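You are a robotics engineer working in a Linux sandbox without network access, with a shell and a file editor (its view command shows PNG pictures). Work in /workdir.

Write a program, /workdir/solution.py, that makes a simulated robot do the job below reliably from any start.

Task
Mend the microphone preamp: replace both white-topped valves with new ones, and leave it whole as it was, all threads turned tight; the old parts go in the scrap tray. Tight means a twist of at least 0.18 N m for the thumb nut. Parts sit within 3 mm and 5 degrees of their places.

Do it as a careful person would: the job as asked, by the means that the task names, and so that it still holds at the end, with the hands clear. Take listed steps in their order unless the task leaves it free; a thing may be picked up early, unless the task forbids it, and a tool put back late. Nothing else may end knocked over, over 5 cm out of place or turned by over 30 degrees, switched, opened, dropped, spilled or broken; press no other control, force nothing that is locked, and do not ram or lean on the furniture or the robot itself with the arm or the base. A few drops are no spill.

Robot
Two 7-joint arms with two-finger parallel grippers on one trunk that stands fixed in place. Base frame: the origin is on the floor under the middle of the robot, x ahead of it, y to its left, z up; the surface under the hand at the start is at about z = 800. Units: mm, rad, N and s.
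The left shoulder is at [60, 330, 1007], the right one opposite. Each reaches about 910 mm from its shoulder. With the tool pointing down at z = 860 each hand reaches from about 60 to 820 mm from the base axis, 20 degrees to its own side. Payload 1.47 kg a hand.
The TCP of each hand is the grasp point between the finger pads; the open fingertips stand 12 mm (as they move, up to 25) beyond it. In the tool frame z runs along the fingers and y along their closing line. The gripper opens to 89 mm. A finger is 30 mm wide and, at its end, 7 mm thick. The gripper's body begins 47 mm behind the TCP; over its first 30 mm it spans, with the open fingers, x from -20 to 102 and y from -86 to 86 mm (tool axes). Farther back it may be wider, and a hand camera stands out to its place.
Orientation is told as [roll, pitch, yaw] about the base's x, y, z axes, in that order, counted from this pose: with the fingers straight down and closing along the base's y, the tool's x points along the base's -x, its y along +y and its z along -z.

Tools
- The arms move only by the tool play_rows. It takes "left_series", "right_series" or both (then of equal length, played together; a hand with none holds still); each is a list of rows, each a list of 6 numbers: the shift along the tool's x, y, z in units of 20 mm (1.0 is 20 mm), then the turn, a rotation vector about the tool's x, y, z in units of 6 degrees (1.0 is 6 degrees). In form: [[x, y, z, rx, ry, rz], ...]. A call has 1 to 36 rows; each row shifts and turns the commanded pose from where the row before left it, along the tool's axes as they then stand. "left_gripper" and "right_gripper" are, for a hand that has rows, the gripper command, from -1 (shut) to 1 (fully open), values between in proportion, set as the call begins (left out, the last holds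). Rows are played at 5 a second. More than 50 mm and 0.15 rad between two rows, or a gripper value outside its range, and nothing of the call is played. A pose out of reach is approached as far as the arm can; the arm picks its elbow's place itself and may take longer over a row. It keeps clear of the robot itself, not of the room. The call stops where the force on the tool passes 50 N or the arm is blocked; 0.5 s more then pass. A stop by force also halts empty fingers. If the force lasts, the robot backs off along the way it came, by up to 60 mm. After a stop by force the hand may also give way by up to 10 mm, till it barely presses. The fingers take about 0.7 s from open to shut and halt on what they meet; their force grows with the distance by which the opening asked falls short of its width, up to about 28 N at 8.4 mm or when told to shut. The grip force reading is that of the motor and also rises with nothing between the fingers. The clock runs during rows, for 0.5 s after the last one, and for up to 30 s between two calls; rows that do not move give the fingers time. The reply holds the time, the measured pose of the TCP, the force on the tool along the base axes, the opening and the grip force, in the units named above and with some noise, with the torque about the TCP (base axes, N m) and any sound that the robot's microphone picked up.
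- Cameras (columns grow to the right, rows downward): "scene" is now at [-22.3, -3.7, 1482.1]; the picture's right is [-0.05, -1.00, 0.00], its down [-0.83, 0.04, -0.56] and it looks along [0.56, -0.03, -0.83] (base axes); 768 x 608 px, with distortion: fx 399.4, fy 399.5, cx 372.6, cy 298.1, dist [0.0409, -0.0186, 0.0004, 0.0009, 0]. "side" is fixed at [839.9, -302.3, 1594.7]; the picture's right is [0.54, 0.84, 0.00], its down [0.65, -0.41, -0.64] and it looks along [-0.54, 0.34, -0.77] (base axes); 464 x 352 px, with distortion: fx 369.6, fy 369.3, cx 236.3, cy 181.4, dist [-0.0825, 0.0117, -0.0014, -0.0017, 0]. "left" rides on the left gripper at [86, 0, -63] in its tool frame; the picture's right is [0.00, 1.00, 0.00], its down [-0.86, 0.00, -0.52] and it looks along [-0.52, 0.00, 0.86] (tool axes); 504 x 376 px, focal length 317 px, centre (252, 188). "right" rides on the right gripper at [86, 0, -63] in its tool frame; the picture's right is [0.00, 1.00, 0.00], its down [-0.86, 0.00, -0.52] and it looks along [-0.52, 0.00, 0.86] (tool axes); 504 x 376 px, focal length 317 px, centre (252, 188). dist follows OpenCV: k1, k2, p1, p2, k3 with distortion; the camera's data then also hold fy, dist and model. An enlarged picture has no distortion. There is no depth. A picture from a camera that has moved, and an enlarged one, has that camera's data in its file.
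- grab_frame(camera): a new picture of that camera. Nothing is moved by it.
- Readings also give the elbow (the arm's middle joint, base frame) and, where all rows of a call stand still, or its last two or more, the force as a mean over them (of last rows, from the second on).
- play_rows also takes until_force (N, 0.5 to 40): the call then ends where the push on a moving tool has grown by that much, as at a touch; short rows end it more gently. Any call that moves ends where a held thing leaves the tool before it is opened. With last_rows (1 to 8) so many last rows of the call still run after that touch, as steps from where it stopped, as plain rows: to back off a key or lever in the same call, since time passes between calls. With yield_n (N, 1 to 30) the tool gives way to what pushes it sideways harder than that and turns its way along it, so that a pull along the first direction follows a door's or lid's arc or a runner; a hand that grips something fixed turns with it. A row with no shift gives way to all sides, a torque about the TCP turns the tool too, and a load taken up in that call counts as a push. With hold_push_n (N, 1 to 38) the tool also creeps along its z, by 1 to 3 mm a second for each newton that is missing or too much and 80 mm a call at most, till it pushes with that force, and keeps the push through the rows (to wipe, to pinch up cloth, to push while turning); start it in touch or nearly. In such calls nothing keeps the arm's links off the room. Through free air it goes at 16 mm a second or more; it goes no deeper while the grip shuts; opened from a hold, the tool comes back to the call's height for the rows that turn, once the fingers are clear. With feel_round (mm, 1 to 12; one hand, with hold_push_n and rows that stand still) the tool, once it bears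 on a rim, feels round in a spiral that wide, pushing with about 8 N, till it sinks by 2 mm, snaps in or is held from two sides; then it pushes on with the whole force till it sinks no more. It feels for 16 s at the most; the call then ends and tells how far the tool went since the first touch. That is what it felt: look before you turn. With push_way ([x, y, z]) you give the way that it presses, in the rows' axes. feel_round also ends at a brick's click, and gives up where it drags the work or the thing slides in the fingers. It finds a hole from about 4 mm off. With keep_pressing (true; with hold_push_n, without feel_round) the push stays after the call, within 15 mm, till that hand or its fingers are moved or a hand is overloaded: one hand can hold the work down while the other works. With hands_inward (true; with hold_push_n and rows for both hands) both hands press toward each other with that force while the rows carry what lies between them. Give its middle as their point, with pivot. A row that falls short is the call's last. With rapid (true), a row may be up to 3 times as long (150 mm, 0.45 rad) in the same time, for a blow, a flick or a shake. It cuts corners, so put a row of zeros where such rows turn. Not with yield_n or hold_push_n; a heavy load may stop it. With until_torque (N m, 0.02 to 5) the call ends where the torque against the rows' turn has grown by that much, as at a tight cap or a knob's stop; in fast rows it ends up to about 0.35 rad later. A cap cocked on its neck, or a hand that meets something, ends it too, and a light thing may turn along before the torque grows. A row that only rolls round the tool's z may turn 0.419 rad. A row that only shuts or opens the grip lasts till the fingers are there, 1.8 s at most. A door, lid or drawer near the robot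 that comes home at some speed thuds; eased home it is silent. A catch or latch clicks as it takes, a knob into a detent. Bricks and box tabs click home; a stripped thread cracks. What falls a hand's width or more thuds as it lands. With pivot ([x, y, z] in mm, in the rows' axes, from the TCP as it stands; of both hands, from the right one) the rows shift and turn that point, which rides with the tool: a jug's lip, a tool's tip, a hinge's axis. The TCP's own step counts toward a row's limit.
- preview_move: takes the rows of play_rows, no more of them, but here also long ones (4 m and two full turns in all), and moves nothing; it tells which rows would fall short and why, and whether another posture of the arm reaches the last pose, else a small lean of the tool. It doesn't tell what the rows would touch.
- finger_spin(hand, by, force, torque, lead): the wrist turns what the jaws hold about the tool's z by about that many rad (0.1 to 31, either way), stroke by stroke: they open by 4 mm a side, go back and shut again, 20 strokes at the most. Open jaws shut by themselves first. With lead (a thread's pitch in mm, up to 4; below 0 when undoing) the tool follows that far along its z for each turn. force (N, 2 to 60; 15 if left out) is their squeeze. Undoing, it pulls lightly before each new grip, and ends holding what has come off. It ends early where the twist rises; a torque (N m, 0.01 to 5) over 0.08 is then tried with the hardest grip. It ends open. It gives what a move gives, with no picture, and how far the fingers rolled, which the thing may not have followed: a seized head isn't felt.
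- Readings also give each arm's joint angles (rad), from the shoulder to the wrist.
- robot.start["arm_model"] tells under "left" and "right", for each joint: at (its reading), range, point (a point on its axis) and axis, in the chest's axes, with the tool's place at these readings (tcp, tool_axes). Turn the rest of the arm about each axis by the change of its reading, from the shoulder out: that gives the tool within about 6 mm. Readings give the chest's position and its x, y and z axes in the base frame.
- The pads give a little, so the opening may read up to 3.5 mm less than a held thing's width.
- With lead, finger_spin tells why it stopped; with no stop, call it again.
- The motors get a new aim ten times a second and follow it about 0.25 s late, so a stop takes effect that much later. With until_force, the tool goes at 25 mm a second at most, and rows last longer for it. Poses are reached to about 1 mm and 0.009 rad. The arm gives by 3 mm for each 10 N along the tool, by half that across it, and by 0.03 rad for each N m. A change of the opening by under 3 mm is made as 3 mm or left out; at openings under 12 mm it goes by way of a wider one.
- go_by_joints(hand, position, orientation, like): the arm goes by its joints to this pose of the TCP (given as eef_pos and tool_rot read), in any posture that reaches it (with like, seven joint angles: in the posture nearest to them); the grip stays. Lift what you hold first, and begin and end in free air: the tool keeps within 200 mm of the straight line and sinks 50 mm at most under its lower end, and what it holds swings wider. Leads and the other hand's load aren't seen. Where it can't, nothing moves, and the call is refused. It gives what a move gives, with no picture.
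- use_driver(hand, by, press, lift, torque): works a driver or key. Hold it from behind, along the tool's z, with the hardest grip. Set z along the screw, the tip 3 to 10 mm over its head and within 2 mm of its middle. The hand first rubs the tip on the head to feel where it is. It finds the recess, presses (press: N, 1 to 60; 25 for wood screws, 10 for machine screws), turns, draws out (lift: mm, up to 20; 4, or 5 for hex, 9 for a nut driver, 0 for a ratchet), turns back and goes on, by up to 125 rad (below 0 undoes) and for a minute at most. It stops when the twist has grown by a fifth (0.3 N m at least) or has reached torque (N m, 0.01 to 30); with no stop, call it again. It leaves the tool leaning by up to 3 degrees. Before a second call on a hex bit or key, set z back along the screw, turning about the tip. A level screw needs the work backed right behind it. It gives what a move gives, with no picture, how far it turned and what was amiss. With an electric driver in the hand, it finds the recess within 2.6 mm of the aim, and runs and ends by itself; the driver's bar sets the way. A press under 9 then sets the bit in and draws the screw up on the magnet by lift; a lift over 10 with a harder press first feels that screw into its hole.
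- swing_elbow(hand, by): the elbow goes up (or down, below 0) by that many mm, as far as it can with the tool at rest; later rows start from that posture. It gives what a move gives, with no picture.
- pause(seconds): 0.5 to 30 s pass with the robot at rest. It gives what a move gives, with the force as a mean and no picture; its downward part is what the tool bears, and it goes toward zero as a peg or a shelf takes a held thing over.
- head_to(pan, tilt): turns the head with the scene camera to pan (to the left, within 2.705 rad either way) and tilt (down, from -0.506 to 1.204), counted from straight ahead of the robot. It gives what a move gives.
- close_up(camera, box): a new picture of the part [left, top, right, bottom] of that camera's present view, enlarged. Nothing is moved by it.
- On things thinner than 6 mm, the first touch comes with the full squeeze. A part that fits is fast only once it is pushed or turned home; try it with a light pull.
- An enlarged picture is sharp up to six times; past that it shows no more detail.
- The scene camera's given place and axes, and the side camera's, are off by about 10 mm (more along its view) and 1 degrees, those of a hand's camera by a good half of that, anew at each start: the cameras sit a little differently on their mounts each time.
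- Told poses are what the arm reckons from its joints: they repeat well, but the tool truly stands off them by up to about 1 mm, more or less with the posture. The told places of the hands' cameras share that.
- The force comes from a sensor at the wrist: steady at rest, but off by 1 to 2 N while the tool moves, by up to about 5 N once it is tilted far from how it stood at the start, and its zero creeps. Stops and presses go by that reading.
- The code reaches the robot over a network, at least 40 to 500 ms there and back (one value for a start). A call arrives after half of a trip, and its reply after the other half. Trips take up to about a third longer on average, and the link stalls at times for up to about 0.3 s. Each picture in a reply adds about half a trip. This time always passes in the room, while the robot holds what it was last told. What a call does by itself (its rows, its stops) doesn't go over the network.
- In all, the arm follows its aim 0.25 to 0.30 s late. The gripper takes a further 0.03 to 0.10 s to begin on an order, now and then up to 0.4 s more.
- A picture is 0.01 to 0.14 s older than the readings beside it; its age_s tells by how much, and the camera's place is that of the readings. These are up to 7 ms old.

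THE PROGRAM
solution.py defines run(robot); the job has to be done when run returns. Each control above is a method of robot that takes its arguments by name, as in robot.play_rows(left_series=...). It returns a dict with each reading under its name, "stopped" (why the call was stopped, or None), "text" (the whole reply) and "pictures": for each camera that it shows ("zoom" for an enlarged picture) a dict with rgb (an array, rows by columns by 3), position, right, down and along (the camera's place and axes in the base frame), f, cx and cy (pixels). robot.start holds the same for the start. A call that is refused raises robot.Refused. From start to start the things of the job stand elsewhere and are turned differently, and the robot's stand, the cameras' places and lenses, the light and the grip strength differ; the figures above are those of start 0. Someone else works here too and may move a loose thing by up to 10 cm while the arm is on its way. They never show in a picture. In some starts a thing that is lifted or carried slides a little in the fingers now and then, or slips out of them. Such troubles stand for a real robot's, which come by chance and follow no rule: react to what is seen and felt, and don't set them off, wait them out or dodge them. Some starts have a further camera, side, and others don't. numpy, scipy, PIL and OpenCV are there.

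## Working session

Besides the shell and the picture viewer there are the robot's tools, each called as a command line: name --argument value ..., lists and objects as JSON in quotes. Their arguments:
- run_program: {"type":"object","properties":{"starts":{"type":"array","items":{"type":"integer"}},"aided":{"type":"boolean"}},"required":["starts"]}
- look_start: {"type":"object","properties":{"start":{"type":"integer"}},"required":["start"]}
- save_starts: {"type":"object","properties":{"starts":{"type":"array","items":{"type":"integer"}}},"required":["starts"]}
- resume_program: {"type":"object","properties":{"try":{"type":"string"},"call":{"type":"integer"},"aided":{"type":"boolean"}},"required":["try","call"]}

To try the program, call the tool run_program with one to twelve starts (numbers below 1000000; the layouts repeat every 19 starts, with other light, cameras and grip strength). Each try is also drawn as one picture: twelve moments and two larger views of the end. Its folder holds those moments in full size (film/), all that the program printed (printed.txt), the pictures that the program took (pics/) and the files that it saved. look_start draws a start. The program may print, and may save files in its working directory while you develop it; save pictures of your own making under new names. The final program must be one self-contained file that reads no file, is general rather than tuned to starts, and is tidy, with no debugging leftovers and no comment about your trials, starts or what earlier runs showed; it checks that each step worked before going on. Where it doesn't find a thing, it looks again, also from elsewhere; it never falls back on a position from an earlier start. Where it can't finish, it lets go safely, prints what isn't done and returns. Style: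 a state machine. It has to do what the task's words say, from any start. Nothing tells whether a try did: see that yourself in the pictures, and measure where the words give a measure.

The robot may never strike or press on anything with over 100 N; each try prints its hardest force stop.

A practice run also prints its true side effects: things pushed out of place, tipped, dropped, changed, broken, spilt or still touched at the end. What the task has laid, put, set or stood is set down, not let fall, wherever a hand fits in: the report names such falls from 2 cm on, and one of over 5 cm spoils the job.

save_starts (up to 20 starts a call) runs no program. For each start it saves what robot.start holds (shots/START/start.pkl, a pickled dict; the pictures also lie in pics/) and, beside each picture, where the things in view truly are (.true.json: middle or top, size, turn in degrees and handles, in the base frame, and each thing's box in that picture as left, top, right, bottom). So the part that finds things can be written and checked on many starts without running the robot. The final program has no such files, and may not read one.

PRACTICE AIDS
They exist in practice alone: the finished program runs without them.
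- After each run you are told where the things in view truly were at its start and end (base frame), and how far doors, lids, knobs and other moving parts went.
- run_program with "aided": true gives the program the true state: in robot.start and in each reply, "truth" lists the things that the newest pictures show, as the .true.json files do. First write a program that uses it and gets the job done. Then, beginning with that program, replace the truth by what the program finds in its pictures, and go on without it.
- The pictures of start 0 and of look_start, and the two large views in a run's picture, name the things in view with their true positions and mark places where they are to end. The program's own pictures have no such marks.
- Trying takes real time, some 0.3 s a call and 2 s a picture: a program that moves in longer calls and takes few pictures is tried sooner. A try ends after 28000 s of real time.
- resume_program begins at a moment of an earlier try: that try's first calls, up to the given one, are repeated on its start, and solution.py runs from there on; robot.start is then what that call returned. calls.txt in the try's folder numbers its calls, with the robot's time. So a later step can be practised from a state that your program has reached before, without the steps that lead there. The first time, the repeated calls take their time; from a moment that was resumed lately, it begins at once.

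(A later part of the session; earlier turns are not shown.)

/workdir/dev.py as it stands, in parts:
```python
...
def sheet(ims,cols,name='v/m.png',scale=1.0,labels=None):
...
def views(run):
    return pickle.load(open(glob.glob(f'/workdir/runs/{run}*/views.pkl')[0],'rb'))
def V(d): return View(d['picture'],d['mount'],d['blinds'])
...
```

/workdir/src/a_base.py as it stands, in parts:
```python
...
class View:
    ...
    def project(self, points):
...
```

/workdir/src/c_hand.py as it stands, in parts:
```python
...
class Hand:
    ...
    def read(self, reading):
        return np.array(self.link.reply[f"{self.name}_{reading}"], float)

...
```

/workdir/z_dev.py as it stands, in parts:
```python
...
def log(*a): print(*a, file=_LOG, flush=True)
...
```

```bash
cd /workdir && cat src/e_work.py
```

```text
# ---------------------------------------------------------------- taking and putting

@dataclass(eq=False)
class Grip:
    """How a hand takes a thing: the tool's pose in the thing's own axes, and the fingers on the way in."""
    hand: "Worker"
    place: np.ndarray
    axes: np.ndarray
    width: float
    opening: float
    margin: float = 6.0
    aside: float = 0.0
    frees_top: bool = False

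    def pose(self, thing):
        return thing.spot.carry(self.place + UP * thing.foot), turn(UP * thing.spot.yaw) @ self.axes

    def way_in(self, thing):
        place, axes = self.pose(thing)
        return place + axes[:, 1] * self.aside, axes

    def lifts(self, thing, by=35.0):
        return all(self.hand.reaches(*self.pose(thing.raised(height)), 628) for height in (0, by))

    def fits(self, thing, but=None):
        return self.hand.fits(*self.way_in(thing), self.opening, self.margin, but or thing)

    def in_tool(self, points):
        return (points - self.place) @ self.axes


class Worker(Hand):
    """A hand that minds the things on the bench, and what it holds.

    Its aim is the pose at which it is about to take or put something; aims that failed are shunned."""

    def __init__(self, link, name, bench):
        super().__init__(link, name)
        self.bench = bench
        self.load = self.grip = self.aim = None
        self.shunned = []
        self.parked = self.sits_true = False

    def play(self, rows, opening=None, **options):
        self.parked = False
        reply = super().play(rows, opening, **options)
        if self.load is not None and self.opening < self.grip.width - 8:
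            lost, self.load = self.load, None
            self.sync()
            raise Slipped(lost.name, "slipped from the fingers")
        return reply

    def blinds(self):
        return super().blinds() + ([] if self.load is None else [self.grip.in_tool(corners(self.load.size))])

    def body(self, opening):
        points = hand_points(opening)
        return points if self.load is None else np.vstack([points, self.grip.in_tool(lattice(self.load.size))])

    def fits(self, place, axes, opening, margin, but=None):
        return (self.reaches(place, axes)
                and self.bench.clearance(hand_points(opening) @ axes.T + place, but) >= margin
                and not any(np.linalg.norm(place - other) < 6 and angle_between(axes, other_axes) < 6 * DEG
                            for other, other_axes in self.shunned))

    def is_clear(self, body, place, axes, margin=10.0):
        points = body @ axes.T + place
        return points[:, 2].min() > TABLE + margin and self.bench.clearance(points) > margin

    def route(self, place, axes, opening):
        """Poses that lead to the given one, over the things on the way and no higher."""
        body = np.vstack([self.body(self.opening), hand_points(opening)])
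        for height in np.arange(min(self.place[2], place[2], 1130), 1140, 10):
            poses = [self.eased(at(end, height), end_axes) if height > end[2] else (end, end_axes)
                     for end, end_axes in ((self.place, self.axes), (place, axes))]
            if all(self.is_clear(body, *pose) for pose in self.path(poses, 12, 0.07)[1]):
                return [*poses, (place, axes)]
        raise Trouble(f"the {self.name} hand has no free way")

    def travel(self, place, axes, opening=FULL_OPENING, slack=1.0):
        """Go round or over the things on the way; the opening holds for an empty hand."""
        if self.load is None:
            self.follow(self.route(place, axes, opening), opening, 45.0, slack)
        else:
            self.follow(self.route(place, axes, self.opening), None, 30.0, slack)

    def travel_over(self, place, axes, by=24.0):
        self.travel(*self.eased(place + UP * by, axes))

    def park(self):
        """Wait at the hand's own side, with the elbow turned in."""
        if self.parked:
            return
        left = self.name == "left"
        place = np.array([290.0, 400.0, 1100.0] if left else [240.0, max(self.bench.stud.y - 260, -330), 1100.0])
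        outward = self.outward(place)
        self.travel(place, downward(outward), slack=10)
        posture = [-outward, -0.9, 0, 2.3, 0, 1.7, 0] if left else [outward - 0.9, -0.9, 0.5, 2.3, 0.4, 1.7, -0.6]
        with suppress(Trouble):
            self.link.call("go_by_joints", hand=self.name, position=list(self.read("eef_pos")),
                           orientation=list(self.read("tool_rot")), like=posture)
        self.sync()
        self.parked = True

    def withdraw(self):
        """Get clear of the work after a trouble."""
        self.sync()
        if self.aim is not None:
            self.shunned.append(self.aim)
        self.aim, self.sits_true = None, False
        if self.load is None and not self.parked and self.place[2] < 1050:
            self.let_go(max(self.opening + 6, 34.0), 50.0)
        elif self.load is not None and not self.is_clear(self.body(self.opening), self.place, self.axes):
            self.lift(30.0)

    def hover(self, target, axes, reach, nearest=75):
        """Look at a target from where the hand would go on to it."""
        for distance in range(nearest, 260, 15):
            pose = self.eased(target - axes[:, 2] * distance, axes)
            if self.is_clear(self.body(70.0), *pose):
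                break
        self.travel(*pose, 70.0, slack=4)
        return self.view(target, reach)

    def look_down(self, target, distance, reach=None, side=None):
        """Look at a target from as nearly straight above as the arm can."""
        outward = self.outward(target)
        side = outward if side is None else side
        axes = downward(side, LEVEL_LEAN, side)
        place = sight_pose(target, distance, axes)
        for _ in range(40):
            if self.stance(place, axes)[0] > 630:
                place = place - 10 * heading(outward)
        self.travel(place, axes, slack=4)
        return self.view() if reach is None else self.view(target, reach)

    def calibrate(self):
        """Look at the nut from several sides, to learn how the camera sits. Gives the nut's spot as this arm has it."""
        stud, sightings = self.bench.stud, []
        outward = self.outward(stud.xy)
        level = LEVEL_LEAN if self.name == "left" else 0.0
        self.mount, self.bias = np.zeros(6), np.zeros(3)
        self.sync()
        for twist, lean, farthest, aside in ((0, level, 250, 0), (-100, 0, 270, 110), (-100, 0, 158, 0), (0, 0, 158, 0),
                                             (100, 0, 158, 0), (100, 0, 270, -110), (0, level, 190, 0)):
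            axes, top = downward(outward + twist * DEG, lean, outward), stud.point(z=NUT_TOP)
            places = [sight_pose(top, distance, axes) + axes[:, 1] * aside for distance in range(farthest, 140, -20)]
            place = next((place for place in places if self.reaches(place, axes)), places[-1])
            self.follow([self.eased(place, axes)], FULL_OPENING, slack=4)
            view = self.view(top, 35 if sightings else 70)
            nut = find_nut(view, stud.xy, 35 if sightings else 60, GUARD_TOP)
            if nut is not None:
                sightings.append((view.picture, view.axes.T @ unit(nut.point(z=NUT_TOP) - view.origin),
                                  0.6 if lean else 0.4 if aside else 0.15))
                self.mount, stud, misses = fit_mount(sightings, nut)
        if len(sightings) < 5 or np.median(abs(misses)) > 2:
            raise Trouble(f"the {self.name} camera did not keep sight of the nut")
        self.bench.stud = stud
        return stud

    def reach_round(self, thing, grip):
        """Bring the open fingers round a thing."""
        place, axes = self.aim = grip.way_in(thing)
        start = place - axes[:, 2] * (thing.top[2] + 10 + fingertip(grip.opening) - place[2]) / -axes[2, 2]
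        self.travel(*self.eased(start, axes), grip.opening)
        self.settle(start, axes)
        if self.feel(place, 4.0):
            self.go(start)
            raise Missing(thing.name, "or something beside it stood in the fingers' way")
        self.aim = None

    def close_on(self, thing, grip):
        self.play([STILL] * 4, 0.0)
        if abs(self.opening - grip.width + 1) > 3:
            self.play([STILL] * 3, grip.opening)
            raise Missing(thing.name, "was not between the fingers")
        self.load, self.grip, self.sits_true = thing, grip, True
        self.bench.things = [other for other in self.bench.things if other is not thing]

    def take(self, thing, grip):
        self.reach_round(thing, grip)
        self.close_on(thing, grip)

    def lift(self, by, step=8.0):
        self.go(*self.eased(self.place + UP * by, self.axes), step=step)

    def lift_off(self, by, force):
        """Lift the load, unless it is held fast."""
        if self.feel(self.place + UP * by, force):
            stuck = self.load
            self.bench.things.append(stuck)
            self.let_go(self.grip.opening)
            raise Trouble(f"the {stuck.name} is stuck")

    def spin(self, by, until, **options):
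        """Turn the nut till the robot gives that reason for a stop. Tells whether it did, and how far it turned."""
        turned = 0.0
        for _ in range(6):
            reply = self.link.call("finger_spin", hand=self.name, by=by, lead=float(np.sign(by) * NUT_PITCH), force=20,
                                   **options)
            self.sync()
            turned += abs(reply["fingers rolled"])
            if until in (reply["stopped"] or ""):
                return True, turned
        return False, turned

    def let_go(self, opening, back=40.0):
        self.load = None
        self.play([STILL] * 3, opening)
        self.follow([self.eased(self.place - self.axes[:, 2] * back, self.axes)], step=15.0, slack=3)

    def set_down(self, place, axes):
        """Lower the load till it bears on what is under it, at about that pose."""
        self.aim = place, axes
        self.travel_over(place, axes)
        self.go(place + UP * 24, axes)
        if not self.feel(place - UP * 18, slowly=24.0) or self.place[2] > place[2] + 14:
            self.go(place + UP * 24)
            raise Trouble(f"the {self.load.name} found no firm stand")
        self.aim = None

    def put(self, placed):
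        self.set_down(*self.grip.pose(placed))
        self.bench.things.append(placed)
        self.let_go(self.grip.opening)

    def rub_in(self, place, axes, depth):
        """Set the load on at a place and rub it round. Tells whether it sank below that place by the depth."""
        self.go(at(self.place, place[2] + 2.5))
        self.settle(place + UP * 2.5, axes)
        if not self.feel(place - UP * (depth + 2), slowly=9.0) or self.place[2] < place[2] - depth:
            return True
        points = [*circle(1.0, count=6)] * 2 + [np.zeros(3)]
        return self.press(self.rows([(self.place + point, self.axes) for point in points]), 4)[0] < place[2] - depth

    def seek(self, place, axes, depth):
        """Try place after place round the given one, most of them the way in which a load slides, till it sinks."""
        around = Spot(*place[:2], bearing(axes[:, 0]))
        offsets = ((0, 0), (2.2, 0), (-2.2, 0), (0, 2), (0, -2), (4.4, 0), (-4.4, 0))
        if not any(self.rub_in(around.point(*offset, place[2]), axes, depth) for offset in offsets):
            raise Trouble(f"the {self.load.name} did not find its seat")

    def mate(self, place, axes, depth):
        """From above, feel for the height at which the load bears beside its seat, then seek the seat.

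        The place is where it should bear. Gives the height at which it did."""
        self.settle(place + UP * 11 + axes[:, 1] * 4.5, axes, step=10.0)
        if not self.feel(self.place - UP * 19, slowly=19.0):
            raise Trouble(f"the {self.load.name} did not meet its seat")
        height = self.place[2]
        self.seek(at(place, height), axes, depth)
        return height


# ---------------------------------------------------------------- choosing grips and places

PIN_END_HOLD = 8.0
TOP_HOLD = 54.0
NUT_LEANS = (0.0, 12 * DEG)
GUARD_LEANS = np.array([0, 12, 24, 36]) * DEG
ROLLING_HOLD = 28.0
ALL_ROUND = np.arange(-180, 180, 30) * DEG


def nut_grip(hand, side, lean=0.0):
    axes = downward(side, lean, side)
    return Grip(hand, UP * NUT_HEIGHT / 2 - axes[:, 2] * (20.5 + 15 * np.tan(lean)), axes, NUT_SIZE[1], 44.0, 4.0)


def choose_nut_grip(hands, nut):
    """An upright grip if there is one, and of these the easiest for the wrist."""
    for lean, hand in itertools.product(NUT_LEANS if nut.foot == TABLE else [0.0], hands):
        outward = hand.outward(nut.top) - nut.spot.yaw
        for side in sorted(ALL_ROUND, key=lambda side: abs(wrap(side - outward))):
            grip = nut_grip(hand, side, lean)
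            if grip.lifts(nut, 12) and (nut.foot > TABLE or grip.fits(nut)):
                return grip
    raise Trouble("no hand gets at the nut")


def guard_grip(hand, size, side, lean, along=0.0, deep=9.0):
    """A grip from above on a guard that stands or lies in that size."""
    axes = downward(side, lean, side)
    return Grip(hand, np.array([along, 0, size[2] - deep]) - 8 * axes[:, 2], axes, size[1],
                min(size[1] + 15, FULL_OPENING), 4.0)


def guard_grips(hands):
    return [guard_grip(hand, GUARD_SIZE, side, lean) for side in (0, np.pi) for lean in GUARD_LEANS for hand in hands]


def rolling_grip(hands, guard):
    """A grip from which a hand can offer the guard's left face to the other hand; or None."""
    grips = [guard_grip(hand, guard.size, side, lean, along, 18.0) for lean in GUARD_LEANS
             for hand, side, along in zip(hands, (np.pi, 0.0), (ROLLING_HOLD, -ROLLING_HOLD))]
    return next((grip for grip in grips if grip.lifts(guard) and grip.fits(guard)), None)


def top_grip(hand, side=0.0):
    return Grip(hand, UP * TOP_HOLD, downward(side), STANDING_VALVE[1], 36.0)


def depth_above_table(axes, opening, width, aside):
    """How far beyond the TCP a lying valve's axis is when the fingertips just clear the bench."""
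    lowest = min(axes[2] @ (x, aside + y * (opening / 2 + 7), fingertip(width)) for x in (-15, 15) for y in (-1, 1))
    return (2.2 - lowest - VALVE_RADIUS) / -axes[2, 2]


def plainest_first(costed_grips):
    return [grip for _, grip in sorted(costed_grips, key=lambda pair: pair[0])]


def side_grips(*fingers):
    """Grips on the sides of a lying valve, for fingers that come in as (opening, margin, aside, added cost)."""
    for hold, side, pitch, roll, (opening, margin, aside, cost) in itertools.product(
            (PIN_END_HOLD, 5, 11, 15, 22, 30, 38, 44), (0, np.pi), range(-40, 41, 10), range(-16, 17, 8), fingers):
        axes = turn([roll * DEG, 0, 0]) @ turn([0, -pitch * DEG, 0]) @ downward(side)
        depth = depth_above_table(axes, opening, opening, aside)
        if depth - 10.5 * abs(np.tan(pitch * DEG)) < 23.5:
            frees_top = hold < 12 and -10 <= pitch <= 20
            cost += abs(pitch) + 2 * abs(roll) + abs(hold - (PIN_END_HOLD if frees_top else 30)) + side
            place = np.array([hold - VALVE_LENGTH / 2, 0, VALVE_RADIUS]) - axes[:, 2] * depth
            yield cost, Grip(None, place, axes, LYING_VALVE[1], opening, margin, aside, frees_top)


def end_grips():
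    """Grips on the ends of a lying valve."""
    for side, roll, shift, (opening, margin, cost) in itertools.product(
            (-np.pi / 2, np.pi / 2), range(-40, 41, 10), (0, 4, -4, 7, -7), ((72, 4, 0), (68, 2, 50))):
        axes = turn([roll * DEG, 0, 0]) @ downward(side)
        depth = depth_above_table(axes, opening, VALVE_LENGTH, 0) - shift * axes[2, 0] / -axes[2, 2]
        if depth < 17:
            place = UP * VALVE_RADIUS - axes[:, 2] * depth + axes[:, 0] * shift
            yield cost + abs(roll) + 2 * abs(shift), Grip(None, place, axes, VALVE_LENGTH, opening, margin)


SIDE_GRIPS = plainest_first(side_grips((34, 5, 0, 0), (29, 3, 0, 12), (32, 2.5, 3.5, 20), (32, 2.5, -3.5, 20)))
HANDING_GRIPS = [grip for grip in SIDE_GRIPS if grip.frees_top]
TIGHT_GRIPS = plainest_first([*end_grips(), *side_grips((30, 1, 3.5, 40), (30, 1, -3.5, 40))])


def lying_grip(hands, valve, grips):
    """The first of the grips with which one of the hands gets at a lying valve, or None."""
    return next((grip for grip in (replace(each, hand=hand) for each in grips for hand in hands)
                 if grip.fits(valve)), None)


def plan_slide(bench, hands, suits):
    """A grip on the empty holder, and a shift of it along the bench after which the bench suits; or None."""
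    for holder in bench.all("holder"):
        grips = [Grip(hand, np.array([along, 0, 29.0]), downward(side), HOLDER_SIZE[1], 56.0, 3.0)
                 for along in (0, 15, -15, 30, -30) for hand in hands for side in (0, np.pi)]
        for shift in (*circle(24, count=8), *circle(36, count=12)):
            halfway, slid = (holder.shifted(shift * share) for share in (0.5, 1.0))
            if (bench.grid.read(bench.top, slid.points()).all()
                    and all(bench.clearance(each.points(), holder) > 2 for each in (halfway, slid))):
                grip = next((grip for grip in grips if grip.fits(holder) and grip.fits(slid, holder)), None)
                with bench.supposing(holder, slid):
                    if grip is not None and suits():
                        return grip, shift
    return None


def plan_stand(bench, thing, grips, keep_free, suits=lambda placed: True):
    """One of the grips, and the thing as that grip stands it on the bench, away from the points to keep free."""
    grid, room = bench.grid, bench.room_for(thing.size, keep_free)
    yaws = np.arange(-90, 91, 15) * DEG if thing.name == "guard" else ALL_ROUND
    places = grid.points(TABLE)[::4, ::4, :2]
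    by_yaw = np.array([cv2.dilate(room, np.uint8(grid.beyond(thing.size, yaw, 1) < 0))[::4, ::4]
                       + 10 * abs(wrap(yaw - thing.spot.yaw)) for yaw in yaws])
    by_grip = np.array([0.5 * np.maximum(np.linalg.norm(places - grip.hand.shoulder[:2], axis=-1) - 660, 0)
                        + 200 * angle_between(grip.axes, downward(bearing(grip.axes[:, 0]))) for grip in grips])
    costs = by_grip[:, None] + by_yaw + 0.3 * np.linalg.norm(places - bench.stud.xy, axis=-1)
    for index in np.argsort(costs, axis=None)[:np.isfinite(costs).sum()]:
        which, turned, row, column = np.unravel_index(index, costs.shape)
        grip, placed = grips[which], replace(thing, spot=Spot(*places[row, column], yaws[turned]), foot=TABLE)
        if grip.lifts(placed, 24) and grip.fits(placed, thing) and suits(placed):
            return grip, placed
    raise Trouble(f"there is no room for the {thing.name}")


def tray_places(bench, slants):
    """A valve as it would lie in the tray, clear of the walls and of the scrap, the ends of the tray first."""
    tray = bench.one("tray")
    for slant, along, side in itertools.product(slants, (-34, 34, -24, 24, -12, 12, 0), (1, -1)):
        spot = Spot(*tray.spot.point(along)[:2], tray.spot.yaw + side * slant * DEG)
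        valve = Thing("stray valve", LYING_VALVE, spot, TRAY_FLOOR)
        if tray.distance(valve.corners(-3)).min() > 3 and valve.level_distance(bench.scrap).min(initial=9) > 2:
            yield valve


def plan_lay_down(hand):
    """A pose in which a valve held by its top leans into the tray, as flat as can be; or None."""
    for slants, lean in itertools.product(((90, 70, 110), (55, 125), (30, 150, 0)), np.array([60, 45, 38, 30]) * DEG):
        for valve in tray_places(hand.bench, slants):
            axes = downward(valve.spot.yaw, lean, valve.spot.yaw)
            rest = max(6 * np.sin(lean), VALVE_RADIUS * np.sin(lean) - 7 * np.cos(lean))
            place = valve.spot.point(VALVE_LENGTH / 2 - 4, 0, TRAY_FLOOR + rest) - axes[:, 2] * TOP_HOLD
            if hand.fits(place, axes, 34, 4) and hand.stance(place, axes)[0] > 330:
                return place, axes
    return None


def plan_flat_in_tray(grip):
    """A pose in which a grip on a lying valve lays it in the tray; or None."""
    places = tray_places(grip.hand.bench, (90, 75, 105, 60, 120, 45, 135, 20, 160, 0, 180))
    return next((grip.pose(valve) for valve in places if grip.lifts(valve) and grip.fits(valve)), None)


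def valve_offer(giver, taker):
    """The taker's grip on the giver's valve, and the two hands' poses as counted from the valve's middle."""
    way_in_tool = giver.grip.axes[0]
    lean = np.pi / 4 + np.arcsin(way_in_tool[2]) / 2
    way = unit([0, taker.shoulder[1], 0]) * np.sin(lean) + UP * np.cos(lean)
    axes = frame(way, UP) @ frame(way_in_tool, -UP).T
    return top_grip(taker), [(-axes @ giver.grip.in_tool(UP * VALVE_RADIUS), axes),
                             (way * (TOP_HOLD - VALVE_LENGTH / 2), frame(-way, -UP))]


def guard_offer(giver, taker):
    """The taker's grip on the left face of the giver's guard, and the poses as counted from the guard's middle."""
    given, size = giver.grip, giver.load.size
    taken = guard_grip(taker, size[[0, 2, 1]], bearing(given.axes[:, 0]), 0.0, -np.sign(given.place[0]) * ROLLING_HOLD,
                       18.0)
    along = np.array([np.sign(taken.axes[0, 0]), 0.0, 0.0])
    poses = []
    for grip, height in ((given, size[2]), (taken, size[1])):
        axes = frame(unit([0, grip.hand.shoulder[1], 0]) + UP, along)
        poses.append((axes @ (grip.place - UP * height / 2), axes @ grip.axes))
    return taken, poses


def plan_meeting(giver, grip, poses):
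    """The poses of the giver and of the hand that takes over with that grip, shifted to where there is room."""
    stud, taker = giver.bench.stud, grip.hand
    for z, y, x in itertools.product(range(900, 1100, 20), (60, 100, 20), (0, -50, 50, -100, 100)):
        middle = np.array([np.clip(stud.x, 420, 500) + x, stud.y + y, z])
        giver_pose, (place, axes) = shifted = [(middle + place, axes) for place, axes in poses]
        if (giver.reaches(*giver_pose) and giver.is_clear(giver.body(giver.grip.width + 18), *giver_pose, 18)
                and giver.stance(*giver_pose)[0] > 330 and taker.fits(place, axes, grip.opening + 8, 18)
                and taker.stance(place - axes[:, 2] * 100, axes)[0] > 330):
            return shifted
    raise Trouble(f"there is no room to hand the {giver.load.name} over")
```

```bash
cd /workdir && head -c 29000 src/f_job.py
```

```text
# ---------------------------------------------------------------- the job

OLD_VALVES = 2
TIGHT = 0.27
MOST_STEPS, MOST_SETBACKS, MOST_SETBACKS_IN_A_STATE = 300, 30, 10


class Job:
    """The state machine. Each state is a method that does one step, checks it and names the next state."""

    def __init__(self, robot):
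        self.link = Link(robot)
        self.bench = Bench()
        self.hands = self.left, self.right = [Worker(self.link, name, self.bench) for name in ("left", "right")]
        self.setbacks = Counter()
        self.trouble = None
        self.opened = self.room_made = self.guard_fell = self.guard_rolled = False
        self.threaded = True
        self.refitted = set()
        self.scrapped = self.strays = 0

    def run(self):
        state = self.locate
        for count in itertools.count():
            state = self.step(self.give_up if count == MOST_STEPS else state)
            if state is None:
                return

    def step(self, state):
        try:
            return state()
        except Exception as trouble:
            print(f"{state.__name__}: {trouble}")
            self.trouble = trouble
            self.setbacks[state.__name__] += 1
        if state == self.give_up:
            return None
        if sum(self.setbacks.values()) > MOST_SETBACKS or self.setbacks[state.__name__] > MOST_SETBACKS_IN_A_STATE:
            return self.give_up
        return self.recover

    # ---- what there is to do

    def other(self, hand):
        return self.right if hand is self.left else self.left

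    def use(self, hand):
        self.other(hand).park()
        return hand

    def holder(self):
        return next((hand for hand in self.hands if hand.load is not None), None)

    def held(self):
        return Counter(hand.load.name for hand in self.hands if hand.load is not None)

    def sockets(self, *contents):
        return [along for along, content in self.bench.sockets.items() if content in contents]

    def valves_done(self):
        return len(self.sockets("sound")) == len(SOCKETS)

    def pulled(self):
        return 0 if self.sockets("unseen") else OLD_VALVES - len(self.sockets("old"))

    def lacking(self):
        """The things that are needed, and whose places are not known."""
        valves = OLD_VALVES if self.sockets("unseen") else len(self.sockets("old", "empty"))
        wanted = Counter({"nut": 1, "guard": 1, "tray": 1, "stray valve": self.strays,
                          "valve": valves - self.held()["upright valve"]})
        return wanted - Counter(thing.name for thing in self.bench.things) - self.held()

    def decide(self):
        bench = self.bench
        if not self.opened and not bench.all("nut"):
            return self.locate
        if self.lacking():
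            return self.survey
        if self.holder() is not None:
            return self.state_for_load(self.holder())
        if bench.all("stray valve"):
            return self.fetch_valve
        if self.valves_done():
            if "guard" not in self.refitted:
                return self.fetch_guard
            return self.finish if "nut" in self.refitted else self.fetch_nut
        if bench.one("nut").foot > TABLE:
            return self.fetch_nut
        if bench.one("guard").foot > TABLE:
            return self.fetch_guard
        states = {"unseen": self.inspect, "old": self.pull, "loose": self.reseat, "empty": self.fetch_valve,
                  "new": self.inspect}
        return next(state for content, state in states.items() if self.sockets(content))

    def state_for_load(self, hand):
        """A load that may not sit true in the fingers is put down and taken afresh."""
        name, true = hand.load.name, hand.sits_true
        if name == "nut":
            return self.screw_on if true and "guard" in self.refitted else self.stow_nut
        if name == "guard":
            return self.fit_guard if true and self.valves_done() and self.takes_home(hand.grip) else self.stow_guard
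        if name == "valve":
            return self.hand_over if true and hand.grip.frees_top and hand in self.givers() else self.lay_aside
        if name == "upright valve":
            return self.insert if true else self.regrip
        return self.scrap if true or name == "old valve" else self.lay_aside

    def recover(self):
        if all(hand.aim is None for hand in self.hands):
            for hand in self.hands:
                hand.shunned.clear()
        for hand in self.hands:
            hand.withdraw()
        if not isinstance(self.trouble, Missing):
            return self.decide
        self.guard_fell |= isinstance(self.trouble, Slipped) and self.trouble.name == "guard"
        self.bench.forget(self.trouble.name)
        return self.inspect if self.opened else self.decide

    def give_up(self):
        for hand in self.hands:
            with suppress(Trouble):
                hand.withdraw()
        for hand in self.hands:
            if hand.load is not None:
                with suppress(Trouble):
                    self.use(hand).put(plan_stand(self.bench, hand.load, [hand.grip], NO_POINTS)[1])
        return self.finish

    def finish(self):
        for hand in sorted(self.hands, key=lambda hand: hand.parked):
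            with suppress(Trouble):
                hand.park()
        tasks = {"the new valves are not both in their sockets": self.valves_done(),
                 "the old valves are not both in the scrap tray": self.scrapped >= OLD_VALVES,
                 "the guard is not back on": "guard" in self.refitted or not self.opened,
                 "the thumb nut is not back on and tight": "nut" in self.refitted or not self.opened}
        undone = [task for task, done in tasks.items() if not done]
        print("Not done: " + "; ".join(undone) + "." if undone else "The preamp is mended.")

    # ---- finding the work

    def locate(self):
        """Find the preamp by its brass nut; on a later try, with the hands aside and the head turned."""
        tries = sum(self.setbacks.values())
        if tries:
            for hand in self.hands:
                hand.park()
            self.link.call("head_to", pan=0.2 * (tries % 3 - 1), tilt=0.9)
        for camera in ("scene", "side"):
            if camera in self.link.robot.start["pictures"]:
                nut = spot_nut(View(self.link.picture(camera)), Grid((STAND_FRONT, -450), (850, 450), 1.5), GUARD_TOP)
                if nut is not None:
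                    self.bench.stud = nut
                    return self.calibrate
        raise Trouble("the preamp is not in sight")

    def calibrate(self):
        bench = self.bench
        by_right, by_left = (self.use(hand).calibrate() for hand in (self.right, self.left))
        self.right.bias = at(by_right.xy - by_left.xy, 0)
        self.right.sync()
        bench.stud, _ = find_guard_turn(self.left.view(by_left.point(z=GUARD_TOP), 105), by_left.turned_to(0))
        bench.things = [self.guard_at_home(), bench.on_preamp("nut", NUT_SIZE, foot=GUARD_TOP)]
        return self.decide

    def survey(self):
        """Look the bench over, line by line, till nothing is lacking."""
        hand, bench, views = self.use(self.left), self.bench, []
        for aside in (40, -70, 150):
            views += [hand.look_down(np.array([x, bench.stud.y + aside, TABLE]), 350, side=-15 * DEG)
                      for x in range(300, 821, 130)]
            bench.forget("tray", "holder", "valve", "stray valve")
            self.confirm_valves(hand, bench.read(views, ["holder", *self.lacking()], self.strays > 0))
            bench.sort_out_clutter()
            if not self.lacking():
                return self.decide
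        self.strays = len(bench.all("stray valve"))
        for name in self.lacking():
            raise Missing(name, "is not in sight")
        return self.decide

    def confirm_valves(self, hand, spots):
        """Look closely at the spots that may hold a valve, till enough are plain to see."""
        found = []
        for spot in spots[:8]:
            missing = self.lacking() - Counter(valve.name for valve, match in found if match > 0.55)
            if "valve" in missing or "stray valve" in missing:
                view = hand.look_down(spot.point(z=TABLE + VALVE_RADIUS), 300, 50)
                names = ("valve", "stray valve") if self.pulled() > self.scrapped else ("valve",)
                found.append(max((lying_valve(view, spot, name) for name in names), key=lambda pair: pair[1]))
        for valve, match in sorted(found, key=lambda pair: -pair[1]):
            apart = all(valve.spot.gap(other.spot) > 15 for other in self.bench.things)
            if match > 0.4 and apart and valve.name in self.lacking():
                self.bench.things.append(valve)

    def inspect(self):
        """Look down on the preamp: for a lost guard or nut and, with the guard off, at what the sockets hold."""
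        bench, lacking = self.bench, self.lacking()
        distance = 230 + 15 * (self.setbacks["inspect"] % 3)
        view = self.use(self.left).look_down(bench.stud.point(z=VALVE_TOP), distance, 105)
        if "guard" in lacking and find_guard_turn(view, bench.stud, span=10 * DEG)[1] > GUARD_SHOWS:
            bench.things.append(self.guard_at_home())
        spot = find_nut(view, bench.stud.xy, 90, GUARD_TOP) if "nut" in lacking else None
        if spot is not None and self.guard_at_home().level_distance(spot.point()) == 0:
            perched = spot.gap(bench.stud) < 8 and not self.threaded
            bench.things.append(Thing("nut", NUT_SIZE, spot, STUD_TOP if perched else GUARD_TOP))
        if any(guard.foot == TABLE for guard in bench.all("guard")):
            self.note_sockets({along: read_socket(view, self.seated(along).spot) for along in SOCKETS})
        return self.check_tray if self.pulled() > self.scrapped and bench.all("tray") else self.decide

    def note_sockets(self, seen):
        sockets = self.bench.sockets
        if self.sockets("unseen"):
            if Counter(seen.values()) != {"old": OLD_VALVES, "sound": len(SOCKETS) - OLD_VALVES}:
                raise Trouble("the white-topped valves cannot be told from the others")
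            sockets.update(seen)
        for along in self.sockets("old", "empty", "loose", "new"):
            if seen[along] == "empty":
                sockets[along] = "empty"
            elif sockets[along] == "new":
                sockets[along] = "sound"
            elif sockets[along] == "empty" and self.holder() is None:
                sockets[along] = "old" if self.pulled() > self.scrapped else "loose"

    def look_in_tray(self, hand):
        """Find the tray anew, past the hand's load, and note the scrap in it. Tells how many valves that is."""
        tray = self.bench.one("tray")
        view = hand.look_down(tray.top - 70 * heading(hand.outward(tray.top)), 300)
        box = find_box([(view, redness(view.rgb))], Grid.around(tray.top, 110, 2.0), [TRAY_SIZE])
        if box is None:
            raise Missing("tray")
        _, tray.spot = box
        self.bench.scrap, count = read_tray(view, tray.spot)
        return count

    def check_tray(self):
        self.scrapped = min(self.look_in_tray(self.use(self.left)), self.pulled())
        self.strays = self.pulled() - self.scrapped - self.held()["old valve"]
        return self.decide

    def workroom(self):
        """Points that things put aside should keep away from: tray, holder, and valves with the hands at them."""
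        points = [NO_POINTS] + [box.points() for box in self.bench.all("tray") + self.bench.all("holder")]
        for valve in self.bench.all("valve"):
            points.append(valve.points())
            grip = lying_grip(self.givers(), valve, HANDING_GRIPS) or lying_grip(self.hands, valve, SIDE_GRIPS[:200])
            if grip is not None:
                place, axes = grip.way_in(valve)
                points.append(hand_points(grip.opening) @ axes.T + place)
        return np.vstack(points)

    def pass_on(self, giver, thing, grip, poses):
        """The other hand takes the giver's load, which is that thing to it, with that grip."""
        taker = self.other(self.use(giver))
        giver_pose, (place, axes) = plan_meeting(giver, grip, poses)
        giver.travel(*giver_pose)
        giver.settle(*giver_pose)
        taker.travel(place - axes[:, 2] * 100, axes, min(grip.opening + 8, FULL_OPENING))
        taker.settle(place - axes[:, 2] * 45, step=20.0)
        if taker.feel(place, 4.0):
            raise Trouble(f"the fingers met something on the way to the {giver.load.name}")
        taker.close_on(thing, grip)
        giver.let_go(giver.grip.width + 18, 70.0)

    # ---- the nut

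    def fetch_nut(self):
        bench, nut = self.bench, self.bench.one("nut")
        grip = choose_nut_grip(self.hands, nut)
        hand = self.use(grip.hand)
        spot = find_nut(hand.hover(nut.top, grip.pose(nut)[1], 35), nut.spot.xy, 20, nut.foot)
        if spot is None:
            raise Missing("nut")
        nut.spot = spot.turned_to(nut.spot.yaw)
        if not self.opened:
            bench.stud = spot.turned_to(bench.stud.yaw)
        hand.reach_round(nut, grip)
        self.opened = True
        if self.threaded and nut.foot > TABLE:
            hand.spin(-31, "come off")
        hand.close_on(nut, grip)
        hand.lift_off(20.0, 8.0)
        self.threaded = False
        return self.decide

    def stow_nut(self):
        hand, guard, keep_free = self.use(self.holder()), self.bench.one("guard"), self.workroom()
        if not self.valves_done():
            keep_free = np.vstack([keep_free, self.plan_guard_stand(guard, self.home_grips())[1].points()])
        hand.load.spot = hand.load.spot.turned_to(bearing(hand.axes[:, 0]))
        hand.grip, placed = plan_stand(self.bench, hand.load, [nut_grip(hand, 0, lean) for lean in NUT_LEANS], keep_free)
        hand.put(placed)
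        return self.decide

    def screw_on(self):
        hand, stud = self.use(self.holder()), self.bench.stud
        side = bearing(hand.grip.axes[:, 0])
        nut = Thing("nut", NUT_SIZE, stud.turned_to(hand.outward(stud.xy) - side), STUD_TOP)
        hand.travel_over(*hand.grip.pose(nut))
        hand.mate(*hand.grip.pose(nut), 2.0)
        hand.load, self.threaded = None, True
        self.bench.things.append(replace(nut, foot=GUARD_TOP))
        hand.play([STILL] * 3, hand.grip.opening)
        hand.settle(*nut_grip(hand, side).pose(nut.raised(-4)))
        tight, turned = hand.spin(31, "torque asked for", torque=TIGHT)
        hand.let_go(hand.grip.opening)
        if not tight or turned < 25:
            raise Trouble("the nut did not run down its thread and turn tight")
        self.refitted.add("nut")
        return self.decide

    # ---- the guard

    def guard_at_home(self):
        return self.bench.on_preamp("guard", GUARD_SIZE)

    def takes_home(self, grip):
        return grip.lifts(self.guard_at_home(), 70)

    def home_grips(self):
        return [grip for grip in guard_grips(self.hands) if self.takes_home(grip)]

    def plan_guard_stand(self, guard, grips):
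        home_grips = self.home_grips()

        def suits(placed):
            return (any(grip.lifts(placed) and grip.fits(placed, guard) for grip in home_grips)
                    and not (self.guard_fell and rolling_grip(self.hands, placed) is None))

        return plan_stand(self.bench, guard, grips, self.workroom(), suits)

    def choose_guard_grip(self, guard):
        if guard.foot > TABLE:
            return self.plan_guard_stand(guard, self.home_grips())[0]
        for grip in self.home_grips() + guard_grips(self.hands):
            if grip.lifts(guard) and grip.fits(guard):
                return grip
        raise Missing("guard", "is out of the hands' reach")

    def fetch_guard(self):
        guard = self.bench.one("guard")
        if guard.size[1] > guard.size[2]:
            return self.roll_guard
        grip = self.choose_guard_grip(guard)
        hand = self.use(grip.hand)
        if guard.foot == TABLE:
            view = hand.hover(guard.top, grip.pose(guard)[1], 105, 110)
            hole, roundness = find_circle(hand.view(guard.top, 30), guard.top, GUARD_CIRCLES, 15)
            if roundness < 0.5 and self.guard_fell:
                return self.roll_guard
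            spot, strength = find_guard_turn(view, hole.turned_to(guard.spot.yaw), guard.top[2], 10 * DEG)
            if roundness < 0.5 or strength < GUARD_SHOWS:
                raise Missing("guard")
            guard.spot = spot
        self.guard_fell = self.guard_rolled = False
        hand.take(guard, grip)
        hand.lift_off(30.0, 10.0)
        if guard.foot > TABLE:
            hand.lift(68.0, 20.0)
        return self.decide

    def roll_guard(self):
        """Give a fallen guard a quarter turn about its length from hand to hand, each time the same way round."""
        guard = self.bench.one("guard")
        if not self.guard_rolled and rolling_grip(self.hands, guard) is None:
            guard.spot.yaw += np.pi
        grip = rolling_grip(self.hands, guard)
        if grip is None:
            raise Missing("guard", "is out of the hands' reach")
        giver, taker = self.use(grip.hand), self.other(grip.hand)
        giver.take(guard, grip)
        giver.lift_off(30.0, 10.0)
        self.pass_on(giver, replace(guard, size=guard.size[[0, 2, 1]]), *guard_offer(giver, taker))
        self.guard_fell = self.guard_rolled = True
        taker.sits_true = False
        return self.decide

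    def stow_guard(self):
        hand = self.use(self.holder())
        hand.put(self.plan_guard_stand(hand.load, [hand.grip])[1])
        return self.decide

    def fit_guard(self):
        hand, bench, guard = self.use(self.holder()), self.bench, self.guard_at_home()
        perched, axes = hand.grip.pose(guard.raised(GUARD_PERCH))
        hand.travel_over(perched, axes, 85.0)
        hand.go(perched + UP * 57, axes)
        if hand.feel(perched + UP * 20, 4.0):
            raise Trouble("the guard does not go over the valves")
        height = hand.mate(perched, axes, 2.0)
        if height - hand.press([STILL] * 10, 5, yield_n=1)[0] < 0.7 * GUARD_PERCH:
            raise Trouble("the guard does not go down over the stud")
        bench.things.append(guard)
        hand.let_go(hand.grip.opening, 45.0)
        view = self.use(self.left).look_down(guard.top, 220, 105)
        spot, strength = find_guard_turn(view, bench.stud, span=10 * DEG)
        if strength < GUARD_SHOWS or abs(spot.yaw - bench.stud.yaw) > 3 * DEG:
            raise Trouble("the guard does not sit straight")
        self.refitted.add("guard")
        return self.decide

    # ---- the valves

    def seated(self, along, name="upright valve"):
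        return self.bench.on_preamp(name, STANDING_VALVE, along, foot=VALVE_FOOT)

    def hands_at(self, along):
        return [hand for hand in self.hands if top_grip(hand).lifts(self.seated(along), 22)]

    def givers(self):
        """The hands whose other hand reaches the next socket to fill."""
        takers = self.hands_at((self.sockets("empty") or SOCKETS[-1:])[0])
        return [hand for hand in self.hands if self.other(hand) in takers]

    def pull(self):
        along = self.sockets("old")[0]
        hand = next((hand for hand in self.hands_at(along) if plan_lay_down(hand) is not None), None)
        if hand is None:
            raise Trouble("no hand gets from the old valve to the tray")
        self.use(hand).take(self.seated(along, "old valve"), top_grip(hand))
        hand.go(hand.place + UP * 22, step=1.5)
        self.bench.sockets[along] = "empty"
        return self.decide

    def scrap(self):
        hand = self.use(self.holder())
        self.look_in_tray(hand)
        pose = plan_lay_down(hand) if hand.load.name == "old valve" else plan_flat_in_tray(hand.grip)
        if pose is None:
            raise Trouble("the old valve cannot be laid in the tray")
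        hand.set_down(*pose)
        hand.let_go(min(hand.grip.opening, hand.grip.width + 12), 50.0)
        return self.check_tray

    def plan_pick(self, valves, hands, tight=False):
        """A valve and a grip on it, or None. Best is a grip from which the valve can be handed over."""
        givers = [hand for hand in self.givers() if hand in hands]
        choices = [(givers, HANDING_GRIPS), (givers, SIDE_GRIPS),
                   ([hand for hand in hands if hand not in givers], SIDE_GRIPS), (hands, TIGHT_GRIPS * tight)]
        for (able, grips), valve in itertools.product(choices, valves):
            grip = lying_grip(able, valve, grips)
            if grip is not None:
                return valve, grip
        return None

    def to_fetch(self):
        return self.bench.all("stray valve") or self.bench.all("valve")

    def fetch_valve(self):
        pick = self.plan_pick(self.to_fetch(), self.hands, tight=self.room_made)
        if pick is None and not self.room_made:
            return self.make_room
        if pick is None:
            raise Trouble("no hand gets at the valve")
        valve, grip = pick
        hand = self.use(grip.hand)
        view = hand.look_down(valve.spot.point(z=TABLE + VALVE_RADIUS), 280, 50)
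        seen, match = lying_valve(view, valve.spot, valve.name)
        if match < 0.4:
            raise Missing(valve.name)
        valve.spot = seen.spot
        pick = self.plan_pick([valve], [hand], tight=self.room_made)
        if pick is not None:
            hand.take(*pick)
            hand.lift(25.0)
        return self.decide

    def make_room(self):
        """Slide the empty holder a little, if that lets the fingers at a valve; then look at the bench anew."""
        bench, valves, self.room_made = self.bench, self.to_fetch(), True
        slide = plan_slide(bench, self.hands,
                           lambda: any(lying_grip(self.hands, valve, SIDE_GRIPS[:200]) for valve in valves))
        if slide is not None:
            grip, shift = slide
            hand = self.use(grip.hand)
            try:
                hand.reach_round(bench.one("holder"), grip)
                hand.play([STILL] * 4, 0.0)
                hand.feel(hand.place + shift + UP, 8.0)
                hand.let_go(grip.opening)
            finally:
                bench.forget(valves[0].name)
        return self.decide

    def lay_aside(self):
        """Lay the valve where a hand can take it by its pins' end."""
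        hand, givers = self.use(self.holder()), self.givers()
        grips = HANDING_GRIPS if self.setbacks["lay_aside"] else HANDING_GRIPS[:60]
        hand.put(plan_stand(self.bench, hand.load, [hand.grip], self.workroom(),
                            lambda placed: lying_grip(givers, placed, grips))[1])
        return self.decide

    def hand_over(self):
        giver = self.holder()
        self.pass_on(giver, self.seated(SOCKETS[0]), *valve_offer(giver, self.other(giver)))
        return self.decide

    def regrip(self):
        """Stand the valve on the bench, and grip it afresh with the hand turned crosswise."""
        hand = self.use(self.holder())
        valve, crosswise = hand.load, top_grip(hand, np.pi / 2)
        grip, placed = plan_stand(self.bench, valve, [hand.grip], self.workroom(),
                                  lambda placed: crosswise.lifts(placed) and crosswise.fits(placed))
        hand.set_down(*grip.pose(placed))
        hand.load = None
        hand.play([STILL] * 3, 44.0)
        hand.go(*crosswise.pose(placed))
        hand.close_on(valve, grip)
        hand.lift(25.0)
        return self.decide

    def insert(self):
        hand, along = self.use(self.holder()), self.sockets("empty")[0]
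        home, axes = hand.grip.pose(self.seated(along))
        hand.travel_over(self.bench.stud.point(along, 50, home[2]), axes, 45.0)
        rim = at(home, SOCKET_TOP)
        ring, roundness = find_circle(hand.view(rim, 30), rim, SOCKET_CIRCLES, 6)
        place = at(ring.xy if roundness > 0.5 else home, SOCKET_TOP + TOP_HOLD)
        hand.travel_over(place, axes)
        hand.mate(place, axes, 0.8)
        return self.push_home(hand, along)

    def reseat(self):
        """Take a valve that has dropped into a socket out again, to put it in properly."""
        along = self.sockets("loose")[0]
        hand = self.use(self.hands_at(along)[0])
        hand.take(self.seated(along), top_grip(hand))
        hand.go(hand.place + UP * 22, step=1.5)
        hand.sits_true, self.bench.sockets[along] = False, "empty"
        return self.decide

    def push_home(self, hand, along):
        for force in (18, 36):
            _, reply = hand.press([STILL] * 10, force, yield_n=1)
            if "snap" in reply["text"]:
                break
        else:
            if not hand.feel(hand.place + UP * 4, slowly=4.0):
                raise Trouble("the valve does not go home")
            hand.press([STILL] * 10, 36, yield_n=1)
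        self.bench.sockets[along] = "new"
        hand.let_go(36.0, 45.0)
        return self.decide


def run(robot):
    Job(robot).run()
```

```bash
cd /workdir && tail -c +29001 src/f_job.py; cat z_dev.py dev.py ed.py
```

```text
# ---- development hooks
import pickle, traceback, re as _re, io as _io, glob as _glob
np.set_printoptions(precision=1, suppress=True, linewidth=170)
SPY_HELD = False
_LOG = open('log.txt', 'w'); _VIEWS = []; _STATES = {}; _NOW = dict(state='', job=None)
def log(*a): print(*a, file=_LOG, flush=True)
def _truth(rep):
    return ' '.join(f"{t['name'].split()[0][:6]}{t['name'].split()[-1][:3]}{[round(float(c)) for c in t['centre']]}y{t.get('yaw')}t{t.get('tilt')}".replace(' ', '')
                    for t in rep.get('truth', []) if 'centre' in t and any(k in t['name'] for k in ('topped', 'nut', 'guard', 'tray', 'valve holder', 'microphone')))
class _Spy:
    def __init__(self, robot): self._r = robot; self.start = robot.start; self.Refused = robot.Refused; self.n = 0; self.last_truth = None; self.last = None
    def __getattr__(self, name):
        def f(**k):
            self.n += 1
            try: rep = getattr(self._r, name)(**k)
            except self._r.Refused as e:
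                log(self.n, name, 'REFUSED', e); self.n -= 1; raise
            h = k.get('hand') or k.get('camera') or ('left' if 'left_series' in k else 'right')
            opts = {a: (len(b) if 'series' in a else round(b, 2) if isinstance(b, float) else b) for a, b in k.items() if a not in ('position', 'orientation', 'like', 'hand', 'camera')}
            if name in ('grab_frame', 'close_up'): log(self.n, name, h, f'#{len(_VIEWS)}', _truth(rep))
            elif name == 'preview_move': log(self.n, name, rep['text'][:200])
            elif h + '_eef_pos' in rep:
                self.last = rep
                log(self.n, f"{rep['time']:.0f}s", name[:6], h[0], ' '.join(f"{a.split('_')[-1][:5]}={b}" for a, b in opts.items()), rep[h + '_eef_pos'], 'w', rep[h + '_gripper_width'], 'F', rep[h + '_force'], 'el', [int(e) for e in rep[h + '_elbow']],
                    rep.get('fingers rolled', ''), ' '.join(_re.findall(r'heard: .*', rep['text'])), (rep['stopped'] or '')[:160], 'q', [round(q, 2) for q in rep[h + '_joint angles']])
            self.last_truth = rep.get('truth')
            job = _NOW['job']
            if SPY_HELD and name == 'play_rows' and job and self.start.get('truth'):
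                hand = getattr(job, h)
                if hand.load is not None:
                    self.n += 1
                    T = [t for t in self._r.grab_frame(camera=h).get('truth', []) if 'centre' in t and hand.load.name.split()[-1].replace('valve', 'topped') in t['name']]
                    p = np.array(rep[h + '_eef_pos']); A = Rotation.from_euler("xyz", rep[h + '_tool_rot']).as_matrix() @ downward(np.pi)
                    if T:
                        t = min(T, key=lambda t: np.linalg.norm(t['centre'] - p)); log('   HELD', hand.load.name, (t['centre'] - p) @ A, 'tilt', t['tilt'], 'lean', round(np.arccos(min(1, -A[2, 2])) / DEG), 'yaw', round(wrap(t['yaw'] * DEG - bearing(A[:, 1]) + np.pi / 2) / DEG), 'c', t['centre'])
            return rep
        return f
_view = Hand.view
def _keep(self, target=None, reach=None):
    v = _view(self, target, reach)
    _VIEWS.append(dict(state=_NOW['state'], hand=self.name, picture=v.picture, mount=self.mount.copy(), blinds=[cv2.convexHull(np.float32(v.project(b)), returnPoints=False).ravel() for b in v.blinds], target=target, stud=(self.bench.stud.x, self.bench.stud.y, self.bench.stud.yaw), pose=self.measured(), truth=self.link.robot.last_truth, opening=self.opening, call=self.link.robot.n))
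    _VIEWS[-1]['blinds'] = [b[i] for b, i in zip(v.blinds, _VIEWS[-1]['blinds'])]
    return v
Hand.view = _keep
class _P(pickle.Pickler):
    def persistent_id(self, o):
        if isinstance(o, _Spy): return 'robot'
        if isinstance(o, type) and o.__module__ == Job.__module__: return o.__name__
class _U(pickle.Unpickler):
    def persistent_load(self, i): return self.robot if i == 'robot' else globals()[i]
_step = Job.step
def _logged(self, state):
    n = self.link.robot.n
    _NOW['state'] = state.__name__; state.__name__ != 'decide' and log('=====', state.__name__, 'call', n, ''.join(c[0] for c in self.bench.sockets.values()))
    self.trouble, tr = None if state.__name__ != 'recover' else Trouble('x'), self.trouble
    keep = self.link.reply; self.link.reply = {k: v for k, v in keep.items() if k not in ('pictures', 'truth')}
    b = _io.BytesIO(); _P(b).dump(self); self.link.reply = keep; self.trouble = tr
    import zlib; n in _STATES or _STATES.setdefault(n, (state.__name__, zlib.compress(b.getvalue(), 1)))
    def traced():
        try: return state()
        except Trouble as e: log('TROUBLE', e); raise
        except Exception: log('BUG', traceback.format_exc()); raise
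    traced.__name__ = state.__name__
    return _step(self, state if state.__name__ == 'give_up' else traced)
Job.step = _logged
def load_job(run, call, robot):
    import zlib
    name, data = pickle.load(open(_glob.glob(f'/workdir/runs/{run}*/states.pkl')[0], 'rb'))[call]
    u = _U(_io.BytesIO(zlib.decompress(data))); u.robot = robot
    return u.load(), name
def run(robot):
    spy = _Spy(robot)
    try:
        if robot.start['time'] > 0:
            run_name, call = open('/workdir/resume.txt').read().split()[:2]
            spy.start = dict(pickle.load(open('/workdir/shots/19/start.pkl', 'rb')), truth=robot.start.get('truth'))
            job, name = load_job(run_name, int(call), spy); spy.n = int(call); _NOW['job'] = job
            if not hasattr(job.bench, 'front'): job.bench.front = 300.0; job.bench.bare = job.bench.free.copy()
            if not hasattr(job, 'guard_fell'): job.guard_fell = job.guard_rolled = False
            if 'EXPERIMENT' in globals(): return EXPERIMENT(job)
            state = getattr(job, name)
            while state is not None: state = job.step(state)
        else:
            job = _NOW['job'] = Job(spy); job.run()
    except Exception as e:
        print('FAILED in', _NOW['state'], repr(e)); log('FAILED', traceback.format_exc())
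    finally:
        log('things', [(t.name, t.spot.xy, round(t.spot.yaw / DEG)) for t in _NOW['job'].bench.things])
        pickle.dump(_VIEWS, open('views.pkl', 'wb')); pickle.dump(_STATES, open('states.pkl', 'wb'))
import pickle,glob,os
for f in sorted(glob.glob("/workdir/src/[a-g]_*.py")): exec(compile(open(f).read(),f,"exec"))
np.set_printoptions(precision=2,suppress=True,linewidth=170)
def sheet(ims,cols,name='v/m.png',scale=1.0,labels=None):
    out=[]
    for k,i in enumerate(ims):
        i=np.asarray(i)
        if i.ndim==2: i=np.dstack([i*255.0]*3)
        i=np.clip(i,0,255).astype(np.uint8)
        if scale!=1: i=cv2.resize(i,None,fx=scale,fy=scale,interpolation=cv2.INTER_AREA)
        i=np.ascontiguousarray(i)
        if labels: cv2.putText(i,str(labels[k]),(3,14),0,0.45,(255,255,0),1)
        out.append(i)
    H=max(i.shape[0] for i in out);W=max(i.shape[1] for i in out)
    rows=-(-len(out)//cols); S=np.zeros((rows*H,cols*W,3),np.uint8)
    for k,i in enumerate(out): S[k//cols*H:k//cols*H+i.shape[0],k%cols*W:k%cols*W+i.shape[1]]=i
    cv2.imwrite('/workdir/'+name,S[:,:,::-1])
def surveys():
    for f in sorted(glob.glob('/workdir/runs/*/survey.pkl')):
        if '/010_' in f: continue
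        yield f.split('/')[-2],pickle.load(open(f,'rb'))
def views(run):
    return pickle.load(open(glob.glob(f'/workdir/runs/{run}*/views.pkl')[0],'rb'))
def V(d): return View(d['picture'],d['mount'],d['blinds'])
def show(items,cols=4,scale=0.6):
    ims=[];lab=[]
    for run,ks in items:
        vs=views(run)
        for k in ks:
            ims.append(cv2.resize(vs[k]['picture']['rgb'],(504,376))); lab.append(f"{run[-7:]} #{k} {vs[k]['state']}")
    sheet(ims,cols,labels=lab,scale=scale)
def rebuild(run):
    vs=views(run); S=[d for d in vs if d['state']=='survey']
    class R: start=pickle.load(open('/workdir/shots/19/start.pkl','rb'))
    j=Job(R()); b=j.bench; b.stud=Spot(*S[0]['stud']); c=b.read([V(d) for d in S if d['target'] is None][:5])
    for d in S:
        if d['target'] is not None:
            sp=min(c,key=lambda s:np.linalg.norm(s.xy-d['target'][:2])); sp,q=find_valve(V(d),sp,8,20*DEG)
            if q>0.45 and len(b.all('valve'))<2: b.things.append(Thing('valve',LYING_VALVE,sp))
    b.sort_out_clutter(); return j
def job_at(run,call):
    import zlib,io
    class R:
        start=pickle.load(open('/workdir/shots/19/start.pkl','rb')); Refused=RuntimeError
    class U(pickle.Unpickler):
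        def persistent_load(self,i): return R if i=='robot' else globals()[i]
        def find_class(self,m,n): return globals()[n] if n in globals() and m not in('numpy','collections') and not m.startswith('numpy') else super().find_class(m,n)
    name,data=pickle.load(open(glob.glob(f'/workdir/runs/{run}*/states.pkl')[0],'rb'))[call]
    j=U(io.BytesIO(zlib.decompress(data))).load()
    if not hasattr(j,'guard_fell'): j.guard_fell=j.guard_rolled=False
    return j
def sub(f,a,b,n=1):
    f='/workdir/'+f; s=open(f).read(); assert s.count(a)>=1,(f,a); open(f,'w').write(s.replace(a,b,n))
def between(f,a,b,new):
    f='/workdir/'+f; s=open(f).read(); i=s.index(a); j=s.index(b,i); open(f,'w').write(s[:i]+new+s[j:])
```

```bash
cd /workdir && cat > t.py <<'EOF'
from dev import *
ims=[];lab=[]
for run,calls in (('022_start53',(261,379)),('024_start69',None)):
    vs=views(run); L=open(glob.glob(f'runs/{run}*/log.txt')[0]).read().split('\n')
    cs=[int(l.split()[3]) for l in L if l.startswith('===== survey')]
    print(run,cs)
    for call in (calls or cs[1:2]):
        S=[d for d in vs if d['state']=='survey' and d['call']>call and d['target'] is None][:5]
        T=[t for d in S for t in d['truth'] if 'guard' in t['name']][0]
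        c=np.array(T['centre'])
        S2=sorted(S,key=lambda d:np.linalg.norm(V(d).project(c)-[252,188]))[:3]
        for d in S2: ims.append(d['picture']['rgb']); lab.append(f"{run} {call}")
sheet(ims,3,labels=lab,scale=0.8)
EOF
python t.py
```

```text
022_start53 [52, 222, 261, 379]
024_start69 [52, 237, 342, 367, 392, 417, 442, 467, 493]
```

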